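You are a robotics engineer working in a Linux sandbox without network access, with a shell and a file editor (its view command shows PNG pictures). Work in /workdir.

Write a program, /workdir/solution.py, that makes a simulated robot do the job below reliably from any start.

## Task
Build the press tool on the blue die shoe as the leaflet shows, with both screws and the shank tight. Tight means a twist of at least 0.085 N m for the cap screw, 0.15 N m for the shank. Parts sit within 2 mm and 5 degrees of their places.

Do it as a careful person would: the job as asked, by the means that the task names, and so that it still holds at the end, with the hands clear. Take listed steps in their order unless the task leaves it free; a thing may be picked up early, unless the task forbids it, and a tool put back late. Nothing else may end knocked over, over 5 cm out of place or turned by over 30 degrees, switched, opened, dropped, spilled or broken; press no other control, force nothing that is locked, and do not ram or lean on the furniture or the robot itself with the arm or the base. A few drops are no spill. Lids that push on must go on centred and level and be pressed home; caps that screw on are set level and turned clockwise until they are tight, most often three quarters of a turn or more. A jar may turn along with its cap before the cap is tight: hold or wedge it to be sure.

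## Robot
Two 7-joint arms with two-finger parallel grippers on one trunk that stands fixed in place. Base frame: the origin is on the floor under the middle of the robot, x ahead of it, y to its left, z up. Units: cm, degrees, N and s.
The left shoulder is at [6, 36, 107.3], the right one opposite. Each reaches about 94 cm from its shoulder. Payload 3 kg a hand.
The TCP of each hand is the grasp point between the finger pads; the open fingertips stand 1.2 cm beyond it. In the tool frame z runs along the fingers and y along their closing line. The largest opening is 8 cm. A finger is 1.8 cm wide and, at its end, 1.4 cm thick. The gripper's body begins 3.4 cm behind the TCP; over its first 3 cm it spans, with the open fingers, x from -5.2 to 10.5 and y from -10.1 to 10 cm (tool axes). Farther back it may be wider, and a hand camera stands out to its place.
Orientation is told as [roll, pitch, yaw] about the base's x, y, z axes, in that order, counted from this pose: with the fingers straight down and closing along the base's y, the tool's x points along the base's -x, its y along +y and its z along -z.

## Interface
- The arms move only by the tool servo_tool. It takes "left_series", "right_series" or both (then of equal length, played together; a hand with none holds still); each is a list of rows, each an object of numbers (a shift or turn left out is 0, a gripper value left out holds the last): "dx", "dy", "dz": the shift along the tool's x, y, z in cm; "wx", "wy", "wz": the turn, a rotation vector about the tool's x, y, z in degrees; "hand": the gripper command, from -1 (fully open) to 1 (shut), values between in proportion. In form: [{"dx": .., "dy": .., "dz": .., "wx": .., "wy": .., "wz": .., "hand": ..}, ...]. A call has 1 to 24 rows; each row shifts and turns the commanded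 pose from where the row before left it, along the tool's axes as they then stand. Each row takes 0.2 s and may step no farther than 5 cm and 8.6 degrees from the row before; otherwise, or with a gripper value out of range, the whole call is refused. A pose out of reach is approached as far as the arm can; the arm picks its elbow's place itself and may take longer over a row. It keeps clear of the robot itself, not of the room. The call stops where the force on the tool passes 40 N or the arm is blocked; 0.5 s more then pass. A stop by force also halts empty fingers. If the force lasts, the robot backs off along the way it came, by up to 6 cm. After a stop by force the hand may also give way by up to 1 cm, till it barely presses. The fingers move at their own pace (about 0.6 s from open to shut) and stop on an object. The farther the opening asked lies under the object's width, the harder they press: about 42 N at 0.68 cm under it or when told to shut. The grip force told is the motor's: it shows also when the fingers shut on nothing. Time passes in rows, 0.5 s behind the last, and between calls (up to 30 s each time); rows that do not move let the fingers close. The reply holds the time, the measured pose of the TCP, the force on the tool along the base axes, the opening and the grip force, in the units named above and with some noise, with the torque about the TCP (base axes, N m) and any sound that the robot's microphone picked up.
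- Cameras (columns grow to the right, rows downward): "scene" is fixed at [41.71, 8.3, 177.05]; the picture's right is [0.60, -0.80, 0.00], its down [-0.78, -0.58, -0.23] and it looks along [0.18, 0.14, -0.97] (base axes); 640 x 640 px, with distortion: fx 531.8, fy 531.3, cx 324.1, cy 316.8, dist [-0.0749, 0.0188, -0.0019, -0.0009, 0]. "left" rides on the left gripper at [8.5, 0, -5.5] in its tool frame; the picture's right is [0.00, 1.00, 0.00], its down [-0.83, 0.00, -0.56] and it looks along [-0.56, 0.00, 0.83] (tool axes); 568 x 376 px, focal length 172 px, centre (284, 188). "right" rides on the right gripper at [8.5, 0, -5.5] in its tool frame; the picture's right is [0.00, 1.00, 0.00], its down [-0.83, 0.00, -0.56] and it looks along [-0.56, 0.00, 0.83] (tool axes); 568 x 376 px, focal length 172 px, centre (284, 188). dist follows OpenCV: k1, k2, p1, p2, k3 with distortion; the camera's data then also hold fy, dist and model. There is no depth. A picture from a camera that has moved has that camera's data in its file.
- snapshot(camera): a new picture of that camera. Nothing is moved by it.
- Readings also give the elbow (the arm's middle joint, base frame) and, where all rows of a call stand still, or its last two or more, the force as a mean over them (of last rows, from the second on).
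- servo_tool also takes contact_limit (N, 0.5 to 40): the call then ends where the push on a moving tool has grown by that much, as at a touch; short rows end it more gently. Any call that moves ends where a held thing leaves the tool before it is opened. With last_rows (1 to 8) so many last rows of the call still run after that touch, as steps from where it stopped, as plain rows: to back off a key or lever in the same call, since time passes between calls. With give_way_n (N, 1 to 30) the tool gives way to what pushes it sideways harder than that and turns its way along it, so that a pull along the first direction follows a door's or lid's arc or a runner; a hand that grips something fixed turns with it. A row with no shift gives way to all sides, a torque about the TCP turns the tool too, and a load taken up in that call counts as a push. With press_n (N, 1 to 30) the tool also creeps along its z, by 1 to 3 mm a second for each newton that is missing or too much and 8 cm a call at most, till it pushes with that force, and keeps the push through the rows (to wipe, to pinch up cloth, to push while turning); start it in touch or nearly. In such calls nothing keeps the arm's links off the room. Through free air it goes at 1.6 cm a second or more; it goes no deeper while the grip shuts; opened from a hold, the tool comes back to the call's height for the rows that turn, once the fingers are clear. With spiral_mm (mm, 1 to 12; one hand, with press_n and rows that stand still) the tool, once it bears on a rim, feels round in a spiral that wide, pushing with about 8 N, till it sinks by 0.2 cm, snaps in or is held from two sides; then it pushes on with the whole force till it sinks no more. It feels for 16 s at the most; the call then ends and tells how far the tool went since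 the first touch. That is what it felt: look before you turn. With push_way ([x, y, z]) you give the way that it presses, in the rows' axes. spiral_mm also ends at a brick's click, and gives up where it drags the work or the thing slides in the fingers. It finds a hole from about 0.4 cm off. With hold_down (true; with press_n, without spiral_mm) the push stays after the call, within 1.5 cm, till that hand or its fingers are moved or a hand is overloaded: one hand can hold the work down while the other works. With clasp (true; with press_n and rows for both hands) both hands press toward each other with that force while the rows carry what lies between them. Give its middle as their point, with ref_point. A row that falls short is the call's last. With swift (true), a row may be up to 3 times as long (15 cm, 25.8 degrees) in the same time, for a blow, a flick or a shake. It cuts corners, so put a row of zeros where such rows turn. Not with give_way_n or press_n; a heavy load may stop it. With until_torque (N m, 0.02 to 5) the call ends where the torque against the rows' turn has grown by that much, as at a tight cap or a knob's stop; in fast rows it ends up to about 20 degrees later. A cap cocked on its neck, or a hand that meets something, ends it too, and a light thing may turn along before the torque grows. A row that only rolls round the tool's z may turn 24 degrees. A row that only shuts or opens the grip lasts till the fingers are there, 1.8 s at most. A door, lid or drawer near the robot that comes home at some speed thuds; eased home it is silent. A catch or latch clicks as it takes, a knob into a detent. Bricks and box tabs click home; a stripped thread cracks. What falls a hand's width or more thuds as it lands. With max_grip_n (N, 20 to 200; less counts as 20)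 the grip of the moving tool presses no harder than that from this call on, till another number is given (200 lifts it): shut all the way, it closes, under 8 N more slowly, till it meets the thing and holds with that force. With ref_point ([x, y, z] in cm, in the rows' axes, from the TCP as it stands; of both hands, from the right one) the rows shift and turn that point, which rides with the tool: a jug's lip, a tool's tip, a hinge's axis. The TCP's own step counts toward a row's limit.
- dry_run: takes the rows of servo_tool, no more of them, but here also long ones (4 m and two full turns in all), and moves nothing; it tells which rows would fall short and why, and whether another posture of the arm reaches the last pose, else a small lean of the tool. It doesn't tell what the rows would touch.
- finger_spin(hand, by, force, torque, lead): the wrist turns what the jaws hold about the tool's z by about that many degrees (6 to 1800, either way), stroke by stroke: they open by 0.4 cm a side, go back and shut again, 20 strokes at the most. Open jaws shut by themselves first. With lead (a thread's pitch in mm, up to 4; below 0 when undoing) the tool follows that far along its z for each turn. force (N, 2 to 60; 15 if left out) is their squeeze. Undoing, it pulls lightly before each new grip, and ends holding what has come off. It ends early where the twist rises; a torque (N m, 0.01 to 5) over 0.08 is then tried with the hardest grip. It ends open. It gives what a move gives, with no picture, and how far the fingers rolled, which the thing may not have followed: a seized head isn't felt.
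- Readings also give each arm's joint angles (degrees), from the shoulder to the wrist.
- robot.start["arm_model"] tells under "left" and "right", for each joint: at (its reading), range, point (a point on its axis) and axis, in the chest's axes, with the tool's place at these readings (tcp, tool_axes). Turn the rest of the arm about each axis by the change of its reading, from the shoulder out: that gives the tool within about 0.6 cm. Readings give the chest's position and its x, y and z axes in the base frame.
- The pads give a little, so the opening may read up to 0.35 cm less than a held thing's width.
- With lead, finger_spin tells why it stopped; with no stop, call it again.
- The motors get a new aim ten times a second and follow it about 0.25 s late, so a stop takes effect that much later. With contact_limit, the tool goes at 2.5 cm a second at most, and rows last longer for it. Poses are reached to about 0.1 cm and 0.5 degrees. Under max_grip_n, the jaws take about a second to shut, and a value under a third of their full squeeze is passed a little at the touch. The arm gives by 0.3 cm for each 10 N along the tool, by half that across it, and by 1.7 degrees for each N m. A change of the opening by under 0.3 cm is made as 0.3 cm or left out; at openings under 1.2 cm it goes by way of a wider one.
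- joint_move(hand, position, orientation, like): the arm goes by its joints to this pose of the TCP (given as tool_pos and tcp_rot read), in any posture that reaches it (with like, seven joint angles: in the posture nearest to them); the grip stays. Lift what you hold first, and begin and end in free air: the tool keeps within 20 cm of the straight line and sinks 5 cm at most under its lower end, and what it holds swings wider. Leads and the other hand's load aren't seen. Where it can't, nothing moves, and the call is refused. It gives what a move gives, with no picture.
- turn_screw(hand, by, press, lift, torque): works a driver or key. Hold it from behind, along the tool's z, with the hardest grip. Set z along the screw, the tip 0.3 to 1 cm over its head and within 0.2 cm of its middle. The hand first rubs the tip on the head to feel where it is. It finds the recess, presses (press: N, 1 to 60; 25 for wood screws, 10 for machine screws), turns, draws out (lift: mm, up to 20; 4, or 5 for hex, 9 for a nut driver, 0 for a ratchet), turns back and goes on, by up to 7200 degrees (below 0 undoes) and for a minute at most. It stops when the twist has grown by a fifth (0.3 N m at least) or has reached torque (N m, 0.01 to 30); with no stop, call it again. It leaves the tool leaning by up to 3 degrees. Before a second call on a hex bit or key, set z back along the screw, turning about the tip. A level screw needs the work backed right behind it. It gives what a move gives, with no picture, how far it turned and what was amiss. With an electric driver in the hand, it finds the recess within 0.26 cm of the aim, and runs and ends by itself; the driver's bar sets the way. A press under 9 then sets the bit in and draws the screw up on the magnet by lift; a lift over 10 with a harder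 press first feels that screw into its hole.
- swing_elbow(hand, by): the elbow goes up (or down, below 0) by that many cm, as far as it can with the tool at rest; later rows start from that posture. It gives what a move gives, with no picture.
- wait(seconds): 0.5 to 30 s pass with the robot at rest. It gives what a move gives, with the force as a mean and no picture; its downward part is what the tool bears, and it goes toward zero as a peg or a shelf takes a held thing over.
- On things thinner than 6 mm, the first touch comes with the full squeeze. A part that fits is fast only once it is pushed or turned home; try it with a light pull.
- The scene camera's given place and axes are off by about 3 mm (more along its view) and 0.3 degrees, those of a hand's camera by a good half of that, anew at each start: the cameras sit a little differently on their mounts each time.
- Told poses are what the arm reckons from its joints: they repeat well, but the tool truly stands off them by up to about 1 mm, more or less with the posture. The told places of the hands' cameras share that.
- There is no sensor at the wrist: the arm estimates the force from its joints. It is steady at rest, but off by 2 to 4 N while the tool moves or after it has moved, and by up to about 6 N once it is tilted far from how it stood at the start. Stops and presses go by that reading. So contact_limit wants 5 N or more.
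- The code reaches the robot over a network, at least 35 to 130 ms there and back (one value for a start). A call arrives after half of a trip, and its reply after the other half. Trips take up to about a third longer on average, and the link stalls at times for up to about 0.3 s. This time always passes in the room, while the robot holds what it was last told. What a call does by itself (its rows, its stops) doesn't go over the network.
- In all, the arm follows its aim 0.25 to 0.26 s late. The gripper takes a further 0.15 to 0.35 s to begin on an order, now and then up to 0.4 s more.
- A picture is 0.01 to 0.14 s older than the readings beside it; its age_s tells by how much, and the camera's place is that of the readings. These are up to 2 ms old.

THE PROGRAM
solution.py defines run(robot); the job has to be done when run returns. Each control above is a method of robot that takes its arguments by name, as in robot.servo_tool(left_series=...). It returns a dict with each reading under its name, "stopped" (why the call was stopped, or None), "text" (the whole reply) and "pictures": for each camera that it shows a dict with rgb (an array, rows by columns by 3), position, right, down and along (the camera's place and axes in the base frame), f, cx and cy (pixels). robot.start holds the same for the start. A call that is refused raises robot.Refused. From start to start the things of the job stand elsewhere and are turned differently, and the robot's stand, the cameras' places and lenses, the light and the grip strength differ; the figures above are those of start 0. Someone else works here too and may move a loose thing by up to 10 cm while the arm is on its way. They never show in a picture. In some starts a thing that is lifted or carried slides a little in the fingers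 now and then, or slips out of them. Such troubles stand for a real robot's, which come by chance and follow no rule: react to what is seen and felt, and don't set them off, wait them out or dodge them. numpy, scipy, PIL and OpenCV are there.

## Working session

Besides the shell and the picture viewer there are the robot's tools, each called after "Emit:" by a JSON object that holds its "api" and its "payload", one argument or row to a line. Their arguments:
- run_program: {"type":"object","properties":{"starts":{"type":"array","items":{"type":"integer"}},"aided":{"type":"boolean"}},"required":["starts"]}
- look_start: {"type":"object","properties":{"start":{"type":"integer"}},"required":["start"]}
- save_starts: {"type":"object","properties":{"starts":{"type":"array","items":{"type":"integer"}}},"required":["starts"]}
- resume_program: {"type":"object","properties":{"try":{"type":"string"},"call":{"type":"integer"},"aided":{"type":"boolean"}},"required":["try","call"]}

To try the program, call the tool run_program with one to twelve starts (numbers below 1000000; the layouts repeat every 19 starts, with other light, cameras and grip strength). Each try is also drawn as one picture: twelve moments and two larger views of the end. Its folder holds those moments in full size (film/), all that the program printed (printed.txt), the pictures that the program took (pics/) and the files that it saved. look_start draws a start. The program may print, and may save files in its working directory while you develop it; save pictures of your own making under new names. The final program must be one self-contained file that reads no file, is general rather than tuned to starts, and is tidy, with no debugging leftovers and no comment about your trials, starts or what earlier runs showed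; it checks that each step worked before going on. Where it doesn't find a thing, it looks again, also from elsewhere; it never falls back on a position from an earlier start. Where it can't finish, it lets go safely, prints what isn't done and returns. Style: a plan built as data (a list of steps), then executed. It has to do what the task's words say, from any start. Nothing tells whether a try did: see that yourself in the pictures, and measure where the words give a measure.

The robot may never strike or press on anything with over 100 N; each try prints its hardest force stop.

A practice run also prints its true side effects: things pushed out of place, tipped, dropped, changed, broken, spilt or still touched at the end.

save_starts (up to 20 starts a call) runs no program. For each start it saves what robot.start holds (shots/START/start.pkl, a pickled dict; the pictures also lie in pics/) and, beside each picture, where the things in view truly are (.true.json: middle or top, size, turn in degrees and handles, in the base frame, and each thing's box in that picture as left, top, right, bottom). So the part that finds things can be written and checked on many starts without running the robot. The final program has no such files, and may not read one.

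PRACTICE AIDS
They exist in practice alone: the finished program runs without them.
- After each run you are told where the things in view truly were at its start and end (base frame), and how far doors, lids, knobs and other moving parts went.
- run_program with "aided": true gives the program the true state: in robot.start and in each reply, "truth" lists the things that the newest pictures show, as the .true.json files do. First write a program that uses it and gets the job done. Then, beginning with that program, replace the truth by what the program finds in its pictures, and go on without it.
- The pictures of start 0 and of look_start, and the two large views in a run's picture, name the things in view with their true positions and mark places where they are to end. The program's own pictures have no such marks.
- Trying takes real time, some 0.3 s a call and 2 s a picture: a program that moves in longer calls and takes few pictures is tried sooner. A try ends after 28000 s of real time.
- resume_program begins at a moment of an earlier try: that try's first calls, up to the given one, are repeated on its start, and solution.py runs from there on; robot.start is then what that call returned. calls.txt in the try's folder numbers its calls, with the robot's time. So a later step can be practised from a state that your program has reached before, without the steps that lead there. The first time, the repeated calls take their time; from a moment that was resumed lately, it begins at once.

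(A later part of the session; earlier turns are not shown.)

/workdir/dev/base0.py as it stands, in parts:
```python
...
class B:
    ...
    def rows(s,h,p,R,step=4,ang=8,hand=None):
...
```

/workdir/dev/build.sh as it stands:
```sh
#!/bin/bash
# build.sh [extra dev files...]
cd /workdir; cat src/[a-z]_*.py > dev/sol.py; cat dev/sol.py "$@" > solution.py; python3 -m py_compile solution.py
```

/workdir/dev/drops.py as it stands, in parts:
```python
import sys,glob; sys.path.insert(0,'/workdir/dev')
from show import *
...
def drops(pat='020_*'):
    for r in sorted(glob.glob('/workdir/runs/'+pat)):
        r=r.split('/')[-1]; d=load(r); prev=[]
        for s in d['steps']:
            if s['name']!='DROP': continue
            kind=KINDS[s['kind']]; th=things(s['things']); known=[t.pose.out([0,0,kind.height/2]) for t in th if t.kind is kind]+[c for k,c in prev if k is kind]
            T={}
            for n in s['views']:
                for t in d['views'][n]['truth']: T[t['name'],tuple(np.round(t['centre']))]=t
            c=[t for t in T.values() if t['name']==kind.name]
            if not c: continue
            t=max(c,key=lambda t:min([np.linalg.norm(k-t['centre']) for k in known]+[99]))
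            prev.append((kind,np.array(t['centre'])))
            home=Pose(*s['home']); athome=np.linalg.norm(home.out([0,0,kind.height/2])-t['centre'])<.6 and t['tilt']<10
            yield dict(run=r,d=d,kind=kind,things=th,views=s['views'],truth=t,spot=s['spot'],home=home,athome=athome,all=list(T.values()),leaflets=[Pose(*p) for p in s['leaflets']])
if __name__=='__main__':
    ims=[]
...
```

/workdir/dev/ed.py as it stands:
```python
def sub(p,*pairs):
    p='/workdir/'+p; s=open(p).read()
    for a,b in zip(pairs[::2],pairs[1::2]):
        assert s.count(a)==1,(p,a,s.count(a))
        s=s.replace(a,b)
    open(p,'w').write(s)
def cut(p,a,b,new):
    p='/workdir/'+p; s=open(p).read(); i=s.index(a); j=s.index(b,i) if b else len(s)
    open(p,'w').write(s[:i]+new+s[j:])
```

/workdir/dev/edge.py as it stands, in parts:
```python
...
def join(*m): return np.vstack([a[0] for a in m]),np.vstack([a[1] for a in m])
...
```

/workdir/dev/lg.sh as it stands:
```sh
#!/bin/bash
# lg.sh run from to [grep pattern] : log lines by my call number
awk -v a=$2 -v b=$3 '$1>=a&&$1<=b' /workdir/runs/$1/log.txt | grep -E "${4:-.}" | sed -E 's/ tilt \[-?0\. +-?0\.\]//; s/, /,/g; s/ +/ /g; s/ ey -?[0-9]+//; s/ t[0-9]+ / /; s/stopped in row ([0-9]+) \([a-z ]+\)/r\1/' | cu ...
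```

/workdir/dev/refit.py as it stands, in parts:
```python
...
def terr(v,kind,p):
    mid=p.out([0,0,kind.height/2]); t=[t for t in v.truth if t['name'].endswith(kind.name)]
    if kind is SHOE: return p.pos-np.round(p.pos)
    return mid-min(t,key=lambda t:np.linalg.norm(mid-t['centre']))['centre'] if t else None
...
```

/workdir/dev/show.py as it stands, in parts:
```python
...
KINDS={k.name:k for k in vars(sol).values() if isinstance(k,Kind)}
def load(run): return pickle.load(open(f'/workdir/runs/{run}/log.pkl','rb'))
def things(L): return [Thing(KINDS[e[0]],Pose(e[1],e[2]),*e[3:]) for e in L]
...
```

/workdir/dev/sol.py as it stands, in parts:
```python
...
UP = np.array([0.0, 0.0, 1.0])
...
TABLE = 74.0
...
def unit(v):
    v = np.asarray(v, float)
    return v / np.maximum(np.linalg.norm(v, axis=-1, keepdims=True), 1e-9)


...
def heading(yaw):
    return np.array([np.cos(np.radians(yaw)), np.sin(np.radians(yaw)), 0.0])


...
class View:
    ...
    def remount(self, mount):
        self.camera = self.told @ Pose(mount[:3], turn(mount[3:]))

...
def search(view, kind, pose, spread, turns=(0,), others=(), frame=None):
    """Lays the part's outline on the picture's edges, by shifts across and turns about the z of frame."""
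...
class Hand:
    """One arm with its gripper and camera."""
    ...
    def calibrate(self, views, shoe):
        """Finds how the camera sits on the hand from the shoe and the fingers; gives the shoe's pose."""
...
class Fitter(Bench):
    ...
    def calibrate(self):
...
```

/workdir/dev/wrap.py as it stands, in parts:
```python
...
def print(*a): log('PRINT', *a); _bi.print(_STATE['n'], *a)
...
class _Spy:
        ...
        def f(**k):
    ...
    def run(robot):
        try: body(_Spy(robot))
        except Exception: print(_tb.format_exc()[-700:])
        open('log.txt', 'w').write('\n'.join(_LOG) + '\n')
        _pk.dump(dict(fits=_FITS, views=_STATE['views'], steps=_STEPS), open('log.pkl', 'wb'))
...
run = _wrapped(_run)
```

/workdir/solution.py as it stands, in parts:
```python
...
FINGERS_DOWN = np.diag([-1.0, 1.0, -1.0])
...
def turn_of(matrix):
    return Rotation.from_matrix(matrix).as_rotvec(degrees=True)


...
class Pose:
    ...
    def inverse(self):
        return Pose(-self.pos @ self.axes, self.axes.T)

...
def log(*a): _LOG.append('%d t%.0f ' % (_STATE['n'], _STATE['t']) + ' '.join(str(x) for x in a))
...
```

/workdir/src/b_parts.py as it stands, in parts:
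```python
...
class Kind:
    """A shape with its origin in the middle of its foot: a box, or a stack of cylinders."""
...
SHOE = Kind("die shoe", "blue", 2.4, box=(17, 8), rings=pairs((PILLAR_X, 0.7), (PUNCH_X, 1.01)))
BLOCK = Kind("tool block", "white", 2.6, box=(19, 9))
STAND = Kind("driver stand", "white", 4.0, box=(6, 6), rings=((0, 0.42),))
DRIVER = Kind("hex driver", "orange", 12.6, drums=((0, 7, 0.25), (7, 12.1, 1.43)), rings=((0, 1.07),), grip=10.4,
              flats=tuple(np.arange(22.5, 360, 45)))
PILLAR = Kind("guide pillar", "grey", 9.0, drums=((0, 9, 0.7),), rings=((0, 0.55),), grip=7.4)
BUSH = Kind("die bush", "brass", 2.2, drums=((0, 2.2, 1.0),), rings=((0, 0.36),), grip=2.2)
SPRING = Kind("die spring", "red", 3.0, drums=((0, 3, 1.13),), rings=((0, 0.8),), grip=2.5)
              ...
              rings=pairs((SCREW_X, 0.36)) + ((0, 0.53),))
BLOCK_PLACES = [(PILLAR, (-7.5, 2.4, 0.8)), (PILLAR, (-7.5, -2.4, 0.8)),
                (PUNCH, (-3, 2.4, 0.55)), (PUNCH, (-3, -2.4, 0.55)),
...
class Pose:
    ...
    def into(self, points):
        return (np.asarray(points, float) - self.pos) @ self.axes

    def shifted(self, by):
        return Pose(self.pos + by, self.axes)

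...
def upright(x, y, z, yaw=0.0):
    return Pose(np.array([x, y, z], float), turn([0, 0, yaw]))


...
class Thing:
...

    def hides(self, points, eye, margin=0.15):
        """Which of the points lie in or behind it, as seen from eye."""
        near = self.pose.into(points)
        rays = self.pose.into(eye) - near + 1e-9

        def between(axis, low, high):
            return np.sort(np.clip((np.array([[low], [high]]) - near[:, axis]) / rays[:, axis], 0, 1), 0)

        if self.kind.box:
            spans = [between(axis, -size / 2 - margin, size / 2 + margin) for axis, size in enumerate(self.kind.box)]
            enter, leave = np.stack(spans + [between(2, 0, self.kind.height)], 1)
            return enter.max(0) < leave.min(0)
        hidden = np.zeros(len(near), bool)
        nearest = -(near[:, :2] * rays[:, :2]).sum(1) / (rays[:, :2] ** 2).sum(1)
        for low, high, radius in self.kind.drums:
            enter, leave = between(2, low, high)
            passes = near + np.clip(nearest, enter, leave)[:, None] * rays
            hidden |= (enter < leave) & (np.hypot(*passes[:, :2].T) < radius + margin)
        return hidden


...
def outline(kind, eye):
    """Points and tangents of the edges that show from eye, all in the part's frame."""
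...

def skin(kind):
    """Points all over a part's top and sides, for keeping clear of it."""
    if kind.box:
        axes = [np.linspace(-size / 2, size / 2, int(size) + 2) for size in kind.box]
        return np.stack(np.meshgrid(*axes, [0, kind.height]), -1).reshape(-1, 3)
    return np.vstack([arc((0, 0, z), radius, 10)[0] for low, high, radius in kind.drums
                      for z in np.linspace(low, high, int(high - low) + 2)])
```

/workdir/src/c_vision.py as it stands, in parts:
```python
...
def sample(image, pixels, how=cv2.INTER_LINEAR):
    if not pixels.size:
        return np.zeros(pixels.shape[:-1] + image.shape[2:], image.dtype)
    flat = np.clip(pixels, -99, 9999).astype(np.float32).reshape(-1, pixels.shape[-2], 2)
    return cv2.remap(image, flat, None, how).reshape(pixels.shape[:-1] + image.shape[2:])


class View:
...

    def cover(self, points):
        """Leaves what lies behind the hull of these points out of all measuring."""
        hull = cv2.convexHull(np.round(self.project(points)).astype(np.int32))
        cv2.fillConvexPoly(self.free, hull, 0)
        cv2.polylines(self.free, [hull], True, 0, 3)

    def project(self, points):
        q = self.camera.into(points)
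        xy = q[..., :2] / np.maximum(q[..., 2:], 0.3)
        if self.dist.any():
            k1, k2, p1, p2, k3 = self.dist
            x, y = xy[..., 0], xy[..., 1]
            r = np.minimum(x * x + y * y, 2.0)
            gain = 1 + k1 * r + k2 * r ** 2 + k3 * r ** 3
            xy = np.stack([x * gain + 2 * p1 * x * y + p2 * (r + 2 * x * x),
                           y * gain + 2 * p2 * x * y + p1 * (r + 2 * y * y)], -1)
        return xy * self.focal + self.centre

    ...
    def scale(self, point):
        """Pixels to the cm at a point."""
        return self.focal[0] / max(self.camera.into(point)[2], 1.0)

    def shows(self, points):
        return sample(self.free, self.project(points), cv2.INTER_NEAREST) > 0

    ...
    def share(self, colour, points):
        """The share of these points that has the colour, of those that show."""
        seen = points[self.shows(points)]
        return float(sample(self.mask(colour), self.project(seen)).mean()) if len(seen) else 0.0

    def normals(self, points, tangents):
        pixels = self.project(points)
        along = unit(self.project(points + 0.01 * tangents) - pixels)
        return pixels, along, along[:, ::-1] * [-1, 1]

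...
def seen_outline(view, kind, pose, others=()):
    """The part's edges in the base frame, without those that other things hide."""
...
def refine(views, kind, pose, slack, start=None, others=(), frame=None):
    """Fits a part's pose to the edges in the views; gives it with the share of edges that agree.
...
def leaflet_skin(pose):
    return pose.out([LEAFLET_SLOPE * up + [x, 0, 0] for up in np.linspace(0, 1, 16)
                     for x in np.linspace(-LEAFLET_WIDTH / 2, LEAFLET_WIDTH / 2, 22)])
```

View /tmp/o.png

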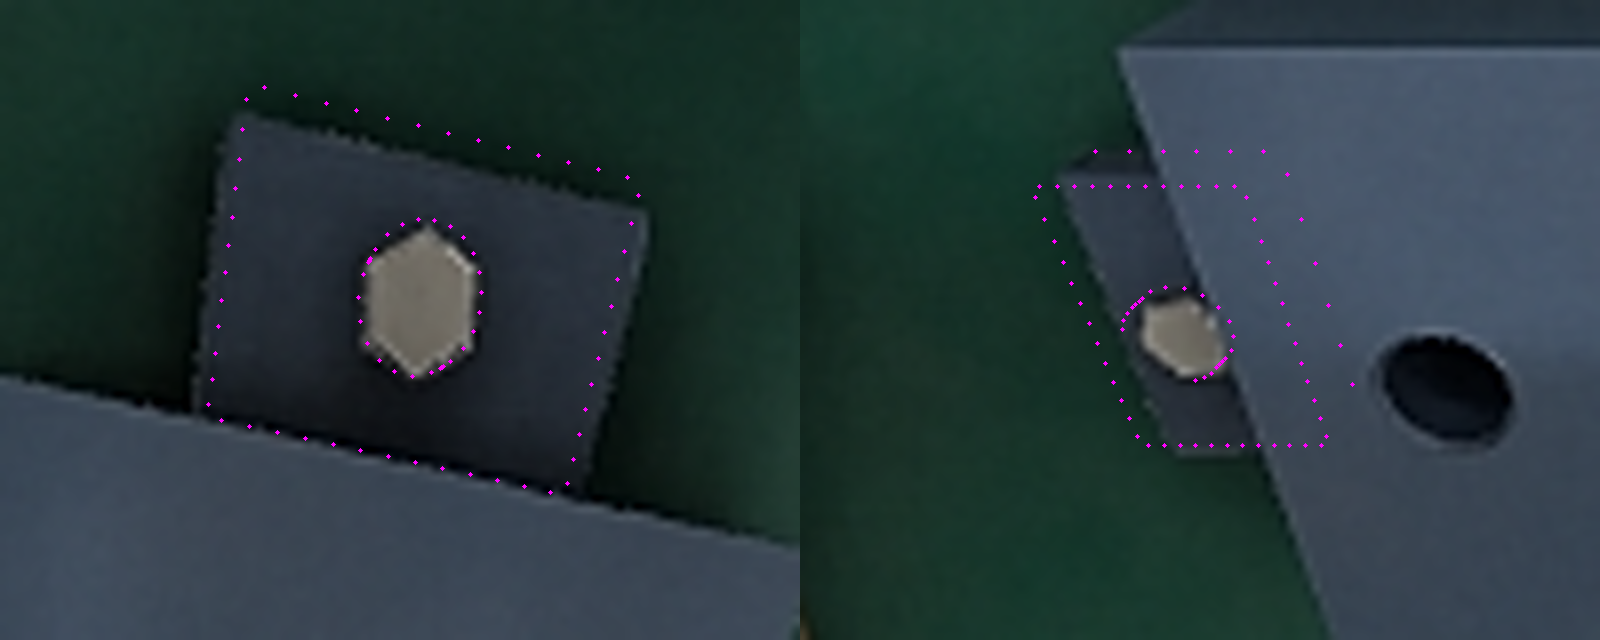

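```bash
cd /workdir && rm -f .gitignore; mkdir -p bak && cp -r src bak/src_020 && cat > src/d_locate.py <<'E'


# ------------------------------------------------------------- finding a part that has gone astray

class Evidence:
    """What speaks for a part of one kind in a picture: its colour, and edges of no known thing."""

    def __init__(self, view, kind, others):
        self.view, self.kind, self.others = view, kind, others
        unexplained = view.free.copy()
        for other in others:
            if other.kind.box:
                points, tangents = seen_outline(view, other.kind, other.pose)
                dashes = view.project(np.stack([points - 0.35 * tangents, points + 0.35 * tangents], 1))
                cv2.polylines(unexplained, np.round(dashes[view.shows(points)]).astype(np.int32), False, 0, 3)
            elif view.shows(other.pose.out(skin(other.kind))).any():
                view.cover(other.pose.out(skin(other.kind)), unexplained)
        smooth = cv2.GaussianBlur(view.rgb, (0, 0), 0.7)
        dx, dy = (cv2.Sobel(smooth, -1, 1 - k, k, scale=1 / 8) for k in (0, 1))
        xx, xy, yy = (dx * dx).sum(2), (dx * dy).sum(2), (dy * dy).sum(2)
        self.field = np.dstack([yy - xx, -2 * xy]) * (unexplained / (xx + yy + 25))[..., None]
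        self.colour = view.mask(kind.colour)

    def rate(self, middles, axes, blur, thinning):
        """A score for each pose, given by the part's middle and its axes."""
        view, kind = self.view, self.kind
        field = cv2.GaussianBlur(self.field, (0, 0), blur) * (1 + blur / 2)
        eyes = unit(view.camera.pos - middles)
        rise = np.round(np.degrees(np.arcsin((eyes * axes[:, :, 2]).sum(1).clip(-1, 1))) / 15) * 15
        if kind.box:
            rise[:] = 90
        else:
            side = unit(np.cross(axes[:, :, 2], eyes))
            axes = np.stack([np.cross(side, axes[:, :, 2]), side, axes[:, :, 2]], 2)
        middle, scores = kind.height / 2 * UP, np.zeros(len(middles))
        for angle in np.unique(rise):
            def pixels(points):
                return view.project(middles[group, None] + (points - middle) @ axes[group].transpose(0, 2, 1))

            group = rise == angle
            points, tangents = (part[::thinning] for part in outline(kind, middle + 20 * heading(angle)[[0, 2, 1]]))
            at = pixels(points)
            x, y = np.moveaxis(unit(pixels(points + 0.05 * tangents) - at), -1, 0)
            edges = (sample(field, at) * np.dstack([x * x - y * y, 2 * x * y])).sum(2).mean(1)
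            scores[group] = edges + 0.3 * sample(self.colour, pixels(core(kind))).mean(1)
        return scores

    def rate_closely(self, pose):
        """The edge strength along each bit of the part's outline that shows."""
        points, tangents = seen_outline(self.view, self.kind, pose, self.others)
        at, along, _ = self.view.normals(points, tangents)
        x, y = along.T
        return (sample(self.field, at) * np.c_[x * x - y * y, 2 * x * y]).sum(1)[self.view.shows(points)]


def has_room(kind, middles, axes, others):
    """Which of the poses keep a part out of the bench and out of other things."""
    points = (middles[:, None] + (core(kind) - kind.height / 2 * UP) @ axes.transpose(0, 2, 1)).reshape(-1, 3)
    blocked = points[:, 2] < TABLE
    for other in others:
        blocked |= other.contains(points)
    return ~blocked.reshape(len(middles), -1).any(1)


def likely_poses(evidences, kind, near, spread, top, others, count=5):
    """Scatters poses about a point and lets them climb to where they suit the pictures best."""
    def rate(middles, axes, blur, thinning):
        return sum(evidence.rate(middles, axes, blur, thinning) for evidence in evidences) * has_room(
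            kind, middles, axes, others)

    dice = np.random.default_rng(0)
    low = TABLE + min(kind.height, kind.width) / 2 - 0.3
    middles = dice.uniform([*(near[:2] - spread), low], [*(near[:2] + spread), top], (1000000, 3))
    chance = 0.15 + np.exp((low - middles[:, 2]) / 2.5)
    for evidence in evidences:
        pixels = evidence.view.project(middles).reshape(1000, -1, 2)
        busy = cv2.dilate(np.linalg.norm(evidence.field, axis=2), None,
                          iterations=int(2 + kind.width / 2 * evidence.view.scale(near)))
        chance *= sample(np.where(evidence.view.free, 0.02 + evidence.colour * busy, 0.15).astype(np.float32) - 0.15,
                         pixels).ravel() + 0.15
    middles = middles[dice.choice(len(middles), 40000, p=chance / chance.sum())]
    tips = dice.choice([0] if kind.box else [0, 180, 90, 90, 90, 90, 90, 90, 70, 110, 50, 130], len(middles))
    axes = Rotation.from_euler("yz", np.c_[tips, dice.uniform(0, 360, len(tips))], degrees=True).as_matrix()
    scores = rate(middles, axes, 2.0, 3)
    for keep, tries, size, rounds in ((800, 8, 0.4, 3), (150, 16, 0.25, 5), (30, 40, 0.12, 6)):
        best = np.argsort(-scores)
        cells = np.round(np.c_[middles, 2 * axes[:, :, 0 if kind.box else 2]][best])
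        best = best[np.sort(np.unique(cells, axis=0, return_index=True)[1])][:keep]
        middles, axes = middles[best], axes[best]
        for _ in range(rounds):
            steps = dice.normal(0, size, (len(best), tries, 6)) * np.linspace(0, 1.5, tries)[:, None]
            swings = Rotation.from_rotvec(steps[..., 3:].reshape(-1, 3) / max(kind.height, *kind.box, 3) * 2)
            middles = (middles[:, None] + steps[..., :3]).reshape(-1, 3)
            axes = swings.as_matrix() @ np.repeat(axes, tries, 0)
            scores = rate(middles, axes, 4 * size, 1 + int(size / 0.2))
            winners = scores.reshape(-1, tries).argmax(1) + tries * np.arange(len(best))
            middles, axes, scores = middles[winners], axes[winners], scores[winners]
    poses = []
    for _ in range(count):
        best = scores.argmax()
        poses.append(Pose(middles[best] - kind.height / 2 * axes[best, :, 2], axes[best]))
        scores[np.linalg.norm(np.c_[middles - middles[best], axes[:, :, 2] - axes[best, :, 2]], axis=1) < 0.8] = -9
    return poses


def locate(views, kind, near, spread, others, guesses=()):
    """The pose, however turned, that the views show a part in, or None. Guesses are tried as well."""
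    others = [other for other in others if np.abs(other.pose.pos - near)[:2].max() < spread + 14]
    evidences = [Evidence(view, kind, others) for view in views]
    top = max([other.pose.pos[2] + other.kind.height for other in others if other.built or other.kind.box],
              default=TABLE + 1.5) + max(kind.height, kind.width) / 2 + 0.3
    trials = [(guess, (0.2, 0.2, 0, 0, 0, 2 * bool(kind.box)), 0.1) for guess in guesses]
    trials += [(pose, (0.3, 0.3, 0.3, 4, 4, 4), 0) for pose in likely_poses(evidences, kind, near, spread, top, others)]
    found = []
    for pose, slack, bonus in trials:
        pose, support = refine(views, kind, pose, slack, others=others)
        strengths = np.concatenate([evidence.rate_closely(pose) for evidence in evidences])
        colour = np.mean([view.share(kind.colour, pose.out(core(kind))) for view in views])
        found.append((strengths.sum() / (len(strengths) + 15) + 0.3 * colour + bonus, support, colour, pose))
    return sorted(found, key=lambda entry: -entry[0])
E
cat > /tmp/e.py <<'E'
import sys; sys.path.insert(0,'dev')
from ed import *
cut('src/c_vision.py','    def cover','    def project','''    def cover(self, points, mask=None):
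        """Leaves what lies behind the hull of these points out of a mask, or out of all measuring."""
        mask = self.free if mask is None else mask
        hull = cv2.convexHull(np.round(self.project(points)).astype(np.int32))
        cv2.fillConvexPoly(mask, hull, 0)
        cv2.polylines(mask, [hull], True, 0, 3)

''')
sub('src/c_vision.py','''    flat = np.clip(pixels, -99, 9999).astype(np.float32).reshape(-1, pixels.shape[-2], 2)
    return cv2.remap(image, flat, None, how).reshape(pixels.shape[:-1] + image.shape[2:])''','''    rows = np.clip(pixels, -99, 9999).astype(np.float32).reshape(-1, pixels.shape[-2], 2)
    values = [cv2.remap(image, rows[begin:begin + 30000], None, how) for begin in range(0, len(rows), 30000)]
    return np.concatenate(values).reshape(pixels.shape[:-1] + image.shape[2:])''')
sub('src/b_parts.py','''    def hides(self''','''    def contains(self, points):
        local = self.pose.into(points)
        if self.kind.box:
            return (np.abs(local - self.kind.height / 2 * UP) < np.array([*self.kind.box, self.kind.height]) / 2).all(1)
        return np.any([(local[:, 2] > low) & (local[:, 2] < high) & (np.hypot(*local[:, :2].T) < radius)
                       for low, high, radius in self.kind.drums], 0)

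    def hides(self''','def skin(kind):','''def core(kind):
    """Points spread through the inside of a part."""
    if kind.box:
        return np.array([(x * kind.box[0], y * kind.box[1], kind.height / 2)
                         for x in (-0.45, -0.17, 0.17, 0.45) for y in (-0.33, 0.33)])
    low = kind.drums[-1][0] if kind is DRIVER else 0
    return np.linspace(low + 0.3, kind.height - 0.3, 6)[:, None] * UP


def skin(kind):''','BLOCK = Kind(','''LUG = Kind("shoe's lug", "blue", 0.9, box=(2.2, 4))
BOLT = Kind("shoe's bolt", "grey", 0.55, drums=((0, 0.55, 0.58),))
BLOCK = Kind(''','BLOCK_PLACES = ','''SHOE_FIXINGS = [(kind, (side * 9.6, 0, z)) for kind, z in ((LUG, 0), (BOLT, LUG.height)) for side in (-1, 1)]
BLOCK_PLACES = ''')
E
python3 /tmp/e.py; dev/build.sh dev/wrap.py; nproc; cat > dev/t_locate.py <<'E'
import os; os.environ['OMP_NUM_THREADS']=os.environ['OPENBLAS_NUM_THREADS']='1'
import sys,time; sys.path.insert(0,'/workdir/dev')
from drops import *
from multiprocessing import Pool
cv2.setNumThreads(1)
def job(run):
    out=[]; extra=[]
    for e in drops(run):
        kind=e['kind']; vs=[view(e['d'],n) for n in e['views']]
        for v in vs:
            for l in e['leaflets']: v.cover(leaflet_skin(l)[v.camera.into(leaflet_skin(l))[:,2]>1]) if (v.camera.into(leaflet_skin(l))[:,2]>1).sum()>3 else 0
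        sh=e['things'][0]; others=e['things']+[Thing(k,sh.pose@upright(*p),True) for k,p in SHOE_FIXINGS]+extra
        t0=time.time(); F=locate(vs,kind,e['spot']*[1,1,0]+[0,0,75],14,others,[e['home']]); dt=time.time()-t0
        t=e['truth']; err=[f[-1].out([0,0,kind.height/2])-t['centre'] for f in F]; tl=[f[-1].tilt for f in F]
        sym=kind in (PILLAR,BUSH,SPRING)
        ok=[np.linalg.norm(a)<.5 and min(abs(b-t['tilt']),abs(180-b-t['tilt']) if sym else 99)<8 for a,b in zip(err,tl)]
        wrong=max([f[0] for f,a in zip(F,err) if np.linalg.norm(a)>1]+[0])
        if any(ok): extra.append(Thing(kind,F[ok.index(True)][-1]))
        out.append((ok[0],e['athome'],'%s %d %-7s %s ok=%s sc %.2f sup %.2f col %.2f other %.2f err %s tilt %.0f/%d %.0fs'%(run[9:],e['views'][0],kind.name[-7:],'home' if e['athome'] else '    ',''.join('01'[int(o)] for o in ok),*F[0][:3],wrong,err[0],tl[0],t['tilt'],dt),F[0][0],wrong,err[0]))
    return out
if __name__=='__main__':
    runs=[r.split('/')[-1] for r in sorted(glob.glob('/workdir/runs/020_*'))]
    R=sum(Pool(6).map(job,runs),[])
    for r in R:
        if not r[0] or r[3]-r[4]<.12 or 'v' in sys.argv: print(r[2])
    G=[r for r in R if r[0]]
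    print(len(G),len(R),'scores',np.percentile([r[3] for r in G],[0,5,25,50]),'others',np.percentile([r[4] for r in G],[50,75,95,100]),np.std([r[5] for r in G if not r[1]],0),np.mean([r[5] for r in G if not r[1]],0))
E
time python3 dev/t_locate.py
```

```text
2
11 80 ie bush      ok=000000 sc 0.89 sup 0.62 col 1.00 other 0.08 err [-0.35 -0.14  0.51] tilt 104/90 5s
11 208 p screw      ok=000000 sc 0.71 sup 0.79 col 1.00 other 0.52 err [ 0.01 -0.08  0.05] tilt 104/84 3s
11 223 p screw home ok=000000 sc 0.67 sup 0.68 col 1.00 other 0.67 err [ 0.14 -0.01  1.3 ] tilt 156/9 2s
12 34  pillar      ok=100000 sc 0.80 sup 0.81 col 1.00 other 0.68 err [0.12 0.06 0.02] tilt 88/90 7s
12 49  pillar      ok=110000 sc 0.76 sup 0.77 col 0.61 other 0.66 err [0.08 0.1  0.02] tilt 0/0 8s
15 210 p screw      ok=000000 sc 0.69 sup 0.60 col 0.99 other 0.59 err [-0.22  0.02  0.41] tilt 106/84 3s
15 225 p screw      ok=000000 sc 0.64 sup 0.74 col 1.00 other 0.63 err [ 0.12  0.02 -0.05] tilt 0/10 2s
15 241 shank        ok=001000 sc 0.70 sup 0.48 col 1.00 other 0.37 err [ 0.2  -0.27  0.42] tilt 126/90 2s
16 34  pillar      ok=100000 sc 0.75 sup 0.63 col 1.00 other 0.72 err [ 0.26 -0.1  -0.37] tilt 90/90 7s
16 112  spring      ok=010000 sc 0.81 sup 0.86 col 1.00 other 0.61 err [-0.07 -0.11  0.12] tilt 77/90 5s
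16 150 punch        ok=010000 sc 1.03 sup 0.76 col 1.00 other 1.03 err [ 2.88  4.05 -1.98] tilt 96/86 7s
16 165 punch        ok=000000 sc 1.01 sup 0.69 col 1.00 other 1.01 err [ 5.21 -0.85 -2.42] tilt 105/105 7s
17 34  pillar      ok=000000 sc 0.63 sup 0.84 col 1.00 other 0.63 err [-16.78  -0.13  -0.02] tilt 94/90 7s
17 150 punch        ok=010000 sc 0.69 sup 0.65 col 0.94 other 0.55 err [0.03 0.06 0.11] tilt 85/97 7s
17 198 p screw home ok=100000 sc 0.72 sup 0.75 col 1.00 other 0.66 err [-0.06 -0.19  0.05] tilt 0/0 6s
17 218 shank        ok=100000 sc 0.76 sup 0.75 col 0.72 other 0.66 err [-0.04 -0.06  0.01] tilt 2/0 4s
18 50  pillar      ok=000000 sc 0.76 sup 0.70 col 1.00 other 0.76 err [-3.46 -8.78 -4.21] tilt 93/0 7s
60 72 scores [0.72 0.76 0.95 1.03] others [0.66 0.74 0.83 0.96] [0.09 0.1  0.14] [-0.03 -0.01  0.04]
real	1m23.959s
user	2m39.849s
sys	0m4.538s
```

```bash
cd /workdir && grep STEP runs/019_start2/log.txt | tail -9; awk '/STEP tighten the left/,/STEP put the hex/' runs/019_start2/log.txt | grep -E "tighten [lr]|tighten<|<tighten" | grep -v fit | sed -E 's/.*\[([0-9.]+), ([-0-9.]+), ([0-9.]+)\] \[[-0-9.]+, [-0-9.]+, ([-0-9.]+)\] F \[.*, ([-0-9.]+)\] Tz ([-0-9.]+).*/\3 y\4 F\5 T\6;/' | tr '\n' ' '; echo; awk '/STEP tighten the shank/,/STEP take/' runs/019_start2/log.txt | grep "run_down" | sed -E 's/.*Tz ([-0-9.]+) w ([0-9.]+) ([0-9.]+).*/T\1 w\2 \3;/' | tr '\n' ' '; echo; grep -n "dry_run" dev/*.py | head -5; grep -l dry_run runs/*/calls.txt; grep -ho " r .*ey -[0-9]*" runs/0{19,20}_*/log.txt | awk '{print $NF}' | sort -n | uniq -c | head -4
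```

```text
268 t464 STEP put in the right cap screw
287 t496 STEP run down the left cap screw
311 t578 STEP run down the right cap screw
334 t656 STEP tighten the left cap screw
382 t706 STEP tighten the right cap screw
424 t745 STEP put the hex driver back
434 t765 STEP put in the shank
451 t787 STEP tighten the shank
469 t848 STEP take the hands away
95.59 y166.4 F0.3 T-0.08; 95.59 y166.4 F5.3 T-0.09; 95.59 y160.6 F6.5 T-0.03; 95.59 y154.5 F7.6 T0.0; 95.59 y148.5 F6.6 T-0.02; 95.61 y142.4 F6.8 T-0.04; 95.61 y136.2 F6.7 T-0.03; 95.61 y130.6 F6.2 T-0.1; 95.61 y124.6 F5.7 T0.04; 95.6 y118.3 F5.0 T-0.07; 95.6 y112.3 F4.7 T-0.15; 95.61 y106.4 F3.9 T-0.06; 95.62 y100.6 F4.7 T-0.12; 95.62 y94.6 F5.6 T-0.18; 95.62 y88.3 F6.6 T-0.12; 95.6 y82.2 F6.2 T-0.06; 95.6 y76.5 F5.8 T-0.07; 95.6 y70.4 F5.5 T-0.01; 95.6 y64.4 F5.3 T-0.18; 95.6 y58.5 F6.1 T-0.1; 95.6 y52.5 F6.4 T-0.01; 95.6 y46.2 F5.0 T-0.07; 95.6 y40.5 F6.1 T0.0; 95.6 y34.1 F7.7 T-0.05; 95.61 y28.5 F7.2 T0.01; 95.61 y22.4 F8.5 T-0.11; 95.61 y16.3 F7.3 T0.03; 95.61 y10.5 F6.9 T0.03; 95.6 y4.4 F7.0 T0.06; 95.6 y-1.6 F7.5 T-0.03; 95.62 y-7.5 F8.4 T0.05; 95.62 y-13.6 F6.4 T0.03; 95.62 y-7.8 F6.6 T-0.01; 97.28 y-7.6 F-0.6 T-0.04; 95.0 y160.6 F2.8 T0.1; 95.21 y160.6 F-0.4 T0.01; 95.26 y154.5 F-0.5 T0.08; 95.26 y148.6 F1.3 T0.02; 95.26 y142.5 F0.7 T0.08; 95.24 y136.6 F0.0 T-0.01; 95.23 y130.6 F-0.3 T-0.09; 95.23 y124.6 F-0.5 T-0.07; 95.25 y118.6 F-0.2 T0.05; 95.2 y112.4 F0.5 T0.09; 95.19 y106.4 F0.8 T0.03; 95.23 y100.4 F-0.8 T0.0; 95.24 y94.6 F-0.7 T-0.02; 95.24 y88.6 F-1.7 T0.02; 95.21 y82.6 F1.0 T-0.01; 95.21 y76.4 F0.3 T-0.04; 95.21 y70.4 F0.9 T0.0; 95.24 y64.4 F-0.6 T-0.03; 95.22 y58.3 F-0.7 T0.03; 95.2 y52.3 F1.4 T0.1; 95.2 y46.4 F1.2 T0.12; 95.2 y40.4 F0.7 T-0.07; 95.19 y34.5 F2.5 T-0.09; 95.17 y28.5 F0.0 T-0.01; 95.21 y22.5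 F-0.3 T-0.05; 95.21 y16.5 F-0.6 T-0.09; 95.19 y10.6 F-0.8 T-0.05; 95.25 y4.4 F-0.5 T-0.01; 95.24 y-1.6 F0.6 T-0.14; 95.23 y-7.5 F0.5 T-0.08; 95.23 y-13.3 F0.0 T-0.11; 95.23 y-19.6 F-0.4 T-0.05; 95.21 y-13.4 F0.0 T0.01; 97.22 y-13.5 F-1.8 T0.03; 
T0.01 w3.51 0.0; T0.04 w2.44 44.3; T-0.04 w3.45 0.0; T-0.06 w2.41 43.6; T-0.04 w3.51 0.2; T0.02 w2.46 43.6; T0.04 w3.45 0.1; T0.39 w2.44 44.5; T-0.02 w3.54 0.1; T0.19 w2.44 44.0; T-0.07 w3.51 0.0; T0.25 w2.44 43.7; T-0.08 w3.51 0.0; T-0.19 w3.51 0.0; 
runs/004_start0/calls.txt
      1 -46
      3 -45
      5 -44
      4 -43
```

```bash
cd /workdir && dev/lg.sh 019_start2 309 348 'probe|fit |PLAN|feel|take|bring'; dev/lg.sh 019_start2 378 391 'probe|fit |PLAN|feel|take|bring'; dev/lg.sh 019_start2 420 423 probe; python3 dev/show.py 019_start2 /tmp/o.png 4 4 234,70,334,250 344 346 386 388
```

```text
311 probe [('bridge',[71.0,-13.2,83.6],-92.0,0),(' screw',[71.1,-9.5,83.6],-174.0,0),(' screw',[70.8,-16.9,84.2],-113.0,0)]
313 fit sight<sight_built clamp bridge [313] [ 71.02 -13.22 82.8 ] yaw -91.9 moved [ 0.11 -0.24 0.12] sup 0.89 TRUE err [ 0.02 -0.02 0.1 ] y-92.0 t0
314 feel<run_down r contact=8 [70.9,-16.9,86.13] [-0.3,0.1,-148.4] F [0.7,1.4,1.5] Tz 0.09 w 2.03 0.1 
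334 probe [('bridge',[71.0,-13.2,83.6],-92.0,0),(' screw',[71.2,-9.5,83.6],-174.0,0),(' screw',[70.9,-16.9,83.6],-143.0,0)]
334 PLAN hex driver right cost 0.3 [ 84.74 -42.6 84.95] yaw 61 lean -0
336 fit sight<sight_loose driver stand [336] [ 84.96 -42.89 74.05] yaw 37.0 moved [ 0.22 -0.29 0.05] sup 0.94 TRUE err [0.16 0.01 0.05] y-53.0 t0
336 fit sight_leaning<sight_loose hex driver [336] [ 84.99 -42.84 74.6 ] yaw 37.0 tilt [-1. -1.6] moved [0.03 0.05 0. ] sup 0.84 TRUE err [ 0.08 0.09 -0.01] y-53.0 t2
337 move<take r [84.81,-43.16,89.26] [0.0,-1.8,59.6] F [0.0,0.7,0.2] Tz -0.01 w 4.41 0.0 
338 fit sight<sight_loose driver stand [338] [ 84.91 -42.87 74.13] yaw 36.7 moved [-0.05 0.01 0.09] sup 0.93 TRUE err [0.11 0.03 0.13] y-53.0 t0
338 fit sight_leaning<sight_loose hex driver [338] [ 84.94 -42.82 74.69] yaw 36.7 tilt [-1. -2.] moved [0.03 0.06 0. ] sup 0.93 TRUE err [0.03 0.06 0.08] y-53.0 t2
339 feel<take r contact=8 [84.76,-43.19,85.09] [0.0,-2.2,59.0] F [0.7,0.2,0.2] Tz 0.21 w 4.41 0.0 
340 fingers<take r [84.77,-43.19,85.1] [-0.1,-2.2,59.1] F [0.8,0.3,0.2] Tz 0.22 w 2.73 44.7 
341 feel<take r contact=18 [84.7,-43.31,89.0] [0.0,-2.2,59.0] F [-1.0,0.3,-1.7] Tz -0.11 w 2.73 44.3 
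343 fit check_load<bring hex driver [343] [71.01 -9.3 87.9 ] yaw 143.9 tilt [-0. 0.4] moved [-0. -0.07 -0.06] sup 0.69 TRUE err [-0.09 0.05 0. ] y54.0 t1
343 fit sight<sight_built clamp bridge [343] [ 71.03 -13.17 82.81] yaw -92.0 moved [ 0.12 -0.19 0.13] sup 0.89 TRUE err [0.03 0.03 0.11] y-92.0 t0
344 move<bring r [71.38,-9.43,97.15] [-0.5,-0.1,166.4] F [-0.1,-0.9,-1.8] Tz 0.09 w 2.73 43.9 
345 fit check_load<bring hex driver [345] [71.23 -9.41 86.64] yaw 143.9 tilt [ 0. -0.1] moved [ 0.01 -0.01 -0.05] sup 0.72 TRUE err [-0.17 0.07 -0.06] y54.0 t0
345 fit sight<sight_built clamp bridge [345] [ 71.02 -13.16 82.8 ] yaw -92.1 moved [ 0.11 -0.18 0.12] sup 0.93 TRUE err [0.02 0.04 0.1 ] y-92.0 t0
346 move<bring r [71.41,-9.51,96.05] [-0.5,-0.1,166.4] F [0.9,-1.3,-0.9] Tz -0.05 w 2.73 44.2 
347 probe [('bridge',[71.0,-13.2,83.6],-92.0,0),(' screw',[71.2,-9.5,83.6],-174.0,0),(' screw',[70.9,-16.9,83.6],-143.0,0),('driver',[71.4,-9.5,91.9],54.0,0)]
348 feel<tighten r contact=6 [71.43,-9.48,95.59] [-0.5,-0.1,166.4] F [0.2,-1.3,0.3] Tz -0.08 w 2.73 43.6 !! r7: touch
380 probe [('bridge',[71.0,-13.2,83.6],-92.0,0),(' screw',[71.1,-9.5,83.6],-174.0,0),(' screw',[70.8,-16.9,83.6],-143.0,0)]
385 fit check_load<bring hex driver [385] [ 70.91 -16.63 87.96] yaw 137.7 tilt [-0.1 -0.2] moved [ 0.02 0.02 -0.04] sup 0.68 TRUE err [-0.3 0.15 -0.04] y48.0 t0
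385 fit sight<sight_built clamp bridge [385] [ 70.98 -13.2 82.75] yaw -91.4 moved [ 0.07 -0.22 0.07] sup 0.86 TRUE err [-0.02 -0. 0.05] y-92.0 t0
386 move<bring r [71.26,-16.99,97.24] [-0.7,-0.1,160.7] F [0.8,-0.3,0.8] Tz -0.02 w 2.73 44.1 
387 fit check_load<bring hex driver [387] [ 70.93 -16.86 86.63] yaw 138.2 tilt [-0.1 -0.1] moved [ 0.02 0.04 -0.04] sup 0.65 TRUE err [-0.38 0.13 -0.17] y48.0 t0
387 fit sight<sight_built clamp bridge [387] [ 70.96 -13.23 82.75] yaw -91.4 moved [ 0.05 -0.25 0.07] sup 0.87 TRUE err [-0.04 -0.03 0.05] y-92.0 t0
388 move<bring r [71.23,-17.09,96.16] [-0.7,-0.2,160.6] F [1.6,0.5,-0.4] Tz -0.05 w 2.73 43.8 
389 probe [('bridge',[71.0,-13.2,83.6],-92.0,0),(' screw',[71.1,-9.5,83.6],-174.0,0),(' screw',[70.9,-16.9,83.6],-143.0,0),('driver',[71.3,-17.1,92.0],48.0,0)]
390 feel<tighten r contact=6 [71.45,-17.01,95.0] [-0.8,0.0,160.6] F [2.7,-0.5,2.8] Tz 0.1 w 2.73 43.9 
422 probe [('bridge',[71.1,-13.0,83.6],-91.0,1),(' screw',[71.2,-9.3,83.6],-173.0,1),(' screw',[71.0,-16.7,83.6],-142.0,1)]Traceback (most recent call last):
  File "/workdir/dev/show.py", line 18, in <module>
    v=view(d,n); l,t,rr,b=(0,0,v.rgb.shape[1],v.rgb.shape[0]) if crop=='-' else map(int,crop.split(','))
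  File "/workdir/dev/show.py", line 9, in view
    e=d['views'][n]; rgb=cv2.imdecode(e['png'],1); ax=e['told'][1]
      ~~~~~~~~~~^^^
KeyError: 344
```

View /tmp/o.png

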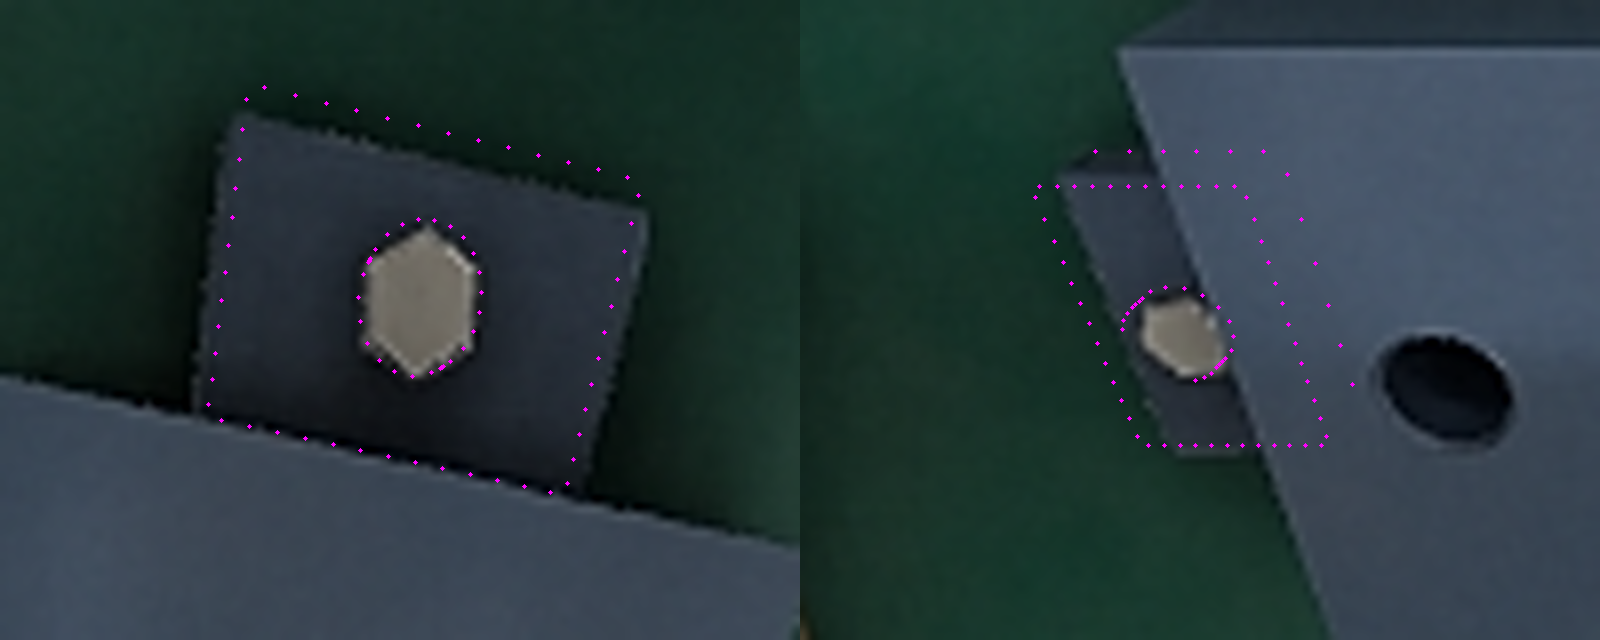

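```bash
cd /workdir && cat > /tmp/a.py <<'E'
import sys,glob,re; sys.path.insert(0,'dev')
from show import *
np.set_printoptions(precision=3, suppress=True, linewidth=200)
for r in ['019_start2','019_start7','019_start13','018_start0','019_start6']:
    d=load(r); last={}; E={'l':[],'r':[]}; C={'l':[],'r':[]}
    for l in open(f'runs/{r}/log.txt'):
        m=re.match(r'(\d+) t\d+ +\S+ ([lr]) .*?(\[.*?\]) (\[.*?\])',l)
        if m: last[int(m[1])]=(m[2],Pose(np.array(eval(m[3])),Rotation.from_euler('xyz',eval(m[4]),degrees=True).as_matrix()@FINGERS_DOWN))
    for n,v in d['views'].items():
        if n-1 in last and v['tool']:
            h,p=last[n-1]; c=p.inverse()@Pose(*v['tool']); E[h].append(np.r_[c.pos,turn_of(c.axes)]); C[h].append((p.inverse()@Pose(*v['told'])).pos)
    for h in E: print(r,h,len(E[h]),np.mean(E[h],0),np.std(E[h],0),np.mean(C[h],0))
E
python3 /tmp/a.py; grep -B1 -A3 -i "dry" runs/004_start0/printed.txt | cut -c1-420 | head -12; grep -n dry_run runs/004_start0/solution.py; python3 -c "
import pickle,glob
s=pickle.load(open(glob.glob('/workdir/shots/*/start.pkl')[0],'rb')); print(s.keys()); print({k:v for k,v in s['pictures']['left'].items() if k!='rgb'}, s['left_tool_pos'], s['left_tcp_rot'])"
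```

```text
019_start2 l 35 [-0.051 -0.01   0.002  0.134  0.043 -0.007] [0.023 0.021 0.023 0.052 0.047 0.031] [ 8.485 -0.038 -5.529]
019_start2 r 67 [ 0.057 -0.016 -0.009  0.092 -0.068  0.013] [0.044 0.043 0.021 0.077 0.063 0.056] [ 8.504 -0.035 -5.509]
019_start7 l 39 [-0.024 -0.082  0.03   0.028  0.057  0.043] [0.029 0.037 0.015 0.032 0.029 0.032] [ 8.55  -0.052 -5.549]
019_start7 r 20 [ 0.073  0.097 -0.02   0.046 -0.044  0.   ] [0.047 0.063 0.015 0.041 0.044 0.03 ] [ 8.577 -0.019 -5.514]
019_start13 l 24 [ 0.045  0.073 -0.011 -0.055 -0.075 -0.   ] [0.047 0.029 0.021 0.028 0.043 0.03 ] [ 8.482  0.048 -5.54 ]
019_start13 r 27 [-0.07  -0.033 -0.005 -0.069  0.087 -0.055] [0.044 0.037 0.014 0.04  0.041 0.038] [ 8.462  0.062 -5.518]
018_start0 l 35 [-0.039  0.058  0.02  -0.004  0.087 -0.027] [0.017 0.034 0.021 0.04  0.065 0.03 ] [ 8.453  0.014 -5.533]
018_start0 r 14 [-0.05  -0.095 -0.039  0.118  0.01   0.005] [0.02  0.069 0.018 0.086 0.024 0.024] [ 8.439 -0.003 -5.52 ]
019_start6 l 14 [ 0.028  0.072 -0.017 -0.101 -0.015  0.003] [0.031 0.037 0.017 0.077 0.031 0.03 ] [ 8.47   0.033 -5.534]
019_start6 r 5 [-0.039 -0.026 -0.009 -0.023  0.011 -0.015] [0.048 0.023 0.014 0.035 0.044 0.007] [ 8.51   0.07  -5.521]
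56:    print(robot.dry_run(left_series=[{'dy':40}]))
57:    print(robot.dry_run(left_series=[{'dy':4}])['text'])
dict_keys(['stopped', 'text', 'time_s', 'left_tool_pos', 'left_tcp_rot', 'left_contact_force', 'left_ft_torque', 'left_grip_width', 'left_finger_force', 'left_joint angles', 'left_elbow', 'right_tool_pos', 'right_tcp_rot', 'right_contact_force', 'right_ft_torque', 'right_grip_width', 'right_finger_force', 'right_joint angles', 'right_elbow', 'chest position', 'chest axes', 'pictures', 'arm_model'])
{'position': array([ 49.68,  29.88, 106.38]), 'right': array([0.0017, 1.    , 0.0015]), 'down': array([ 0.8275, -0.0023,  0.5615]), 'along': array([ 5.615e-01,  3.000e-04, -8.275e-01]), 'f': 171.8, 'cx': 284.0, 'cy': 188.0, 'age_s': 0.038} [58.22, 29.83, 100.82] [0.0, 0.1, -0.1]
```

```bash
cd /workdir; head -12 runs/004_start0/printed.txt | grep -i -E "row|short" | cut -c1-700; grep -i -E "fall|reached" runs/004_start0/printed.txt | cut -c1-700 | head -3; cat > /tmp/a.py <<'E'
import sys,glob,re; sys.path.insert(0,'dev')
import show
from show import *
np.set_printoptions(precision=3, suppress=True, linewidth=200)
from refit import terr
class H: side='x'
for mode in (0,1):
  T=[];S=[];MM=[];INH=[]
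  for r in ['019_start2','019_start7','019_start13','018_start0','019_start6','019_start5','019_start8','018_start3']:
    d=load(r); last={}
    for l in open(f'runs/{r}/log.txt'):
        m=re.match(r'(\d+) t\d+ +\S+ ([lr]) .*?(\[.*?\]) (\[.*?\])',l)
        if m: last[int(m[1])]=(m[2],Pose(np.array(eval(m[3])),Rotation.from_euler('xyz',eval(m[4]),degrees=True).as_matrix()@FINGERS_DOWN))
    mount={'l':np.zeros(6),'r':np.zeros(6)}
    def V(n):
        v=view(d,n); h,p=last[n-1]; v.h=h
        if mode:
            c=v.tool.inverse()@v.told; v.tool=p; v.told=p@c
        v.remount(mount[h]); return v
    sh=things(d['steps'][1]['things'])[0].pose
    ns = [n for n in sorted(d['views']) if d['steps'][1]['n'] < n <= d['steps'][2]['n']]
    for s in (ns[:3],ns[3:]):
        hh=H(); hh.mount=np.zeros(6); vs=[V(n) for n in s]; Hand.calibrate(hh,vs,sh); mount[vs[0].h]=hh.mount; MM.append(hh.mount)
    for f in d['fits']:
        kind=KINDS[f['kind']]
        if not f['who'].startswith('sight<') or kind not in (SHOE,BLOCK) or f['n'][-1]-1 not in last: continue
        v=V(f['n'][-1]); p=Pose(*f['pose']); e=terr(v,kind,p)
        if e is None: continue
        p=p.shifted(-e[2]*UP); o=things(f['others'])
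        q,s=refine([v],kind,p,(.3,.3,.1,0,0,3),search(v,kind,p,.4,range(-3,4),o),o); T.append(np.r_[terr(v,kind,q),s])
  print(mode,np.mean(T,0),np.std(T,0),np.abs(T).max(0),np.mean(MM,0),np.std(MM,0))
E
python3 /tmp/a.py
```

```text
{'stopped': None, 'text': 'left hand would fall short: row 1 (row 1: the arm is stretched; short by 24.1 cm and 0.0 degrees; no clear posture reaches the last pose from here)', 'left hand would fall short': 'row 1 (row 1: the arm is stretched; short by 24.1 cm and 0.0 degrees; no clear posture reaches the last pose from here)', 'truth': [{'name': 'guide pillar', 'centre': [57.5, 43.9, 79.3], 'size': [1.4, 1.4, 9.0], 'yaw': -85.0, 'tilt': 0, 'foot_top_z': [74.8, 83.8]}, {'name': 'die bush', 'centre': [51.7, 11.9, 75.1], 'size': [2.0, 2.0, 2.2], 'yaw': 88.0, 'tilt': 0, 'foot_top_z': [74.0, 76.2]}, {'name': 'die spring', 'centre': [82.4, 13.4, 75.5], 'size': [2.3, 2.3, 3.0], 'yaw': 114.0, 'tilt
0 [-0.01  0.02  0.01  0.97] [0.1  0.07 0.05 0.04] [0.22 0.21 0.16 1.  ] [-0.05  0.04 -0.06  0.16  0.01 -0.05] [0.14 0.12 0.22 0.12 0.12 0.08]
1 [-0.02  0.    0.02  0.97] [0.05 0.05 0.04 0.04] [0.24 0.15 0.14 1.  ] [-0.05  0.04 -0.06  0.16 -0.   -0.05] [0.14 0.11 0.22 0.09 0.12 0.08]
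```

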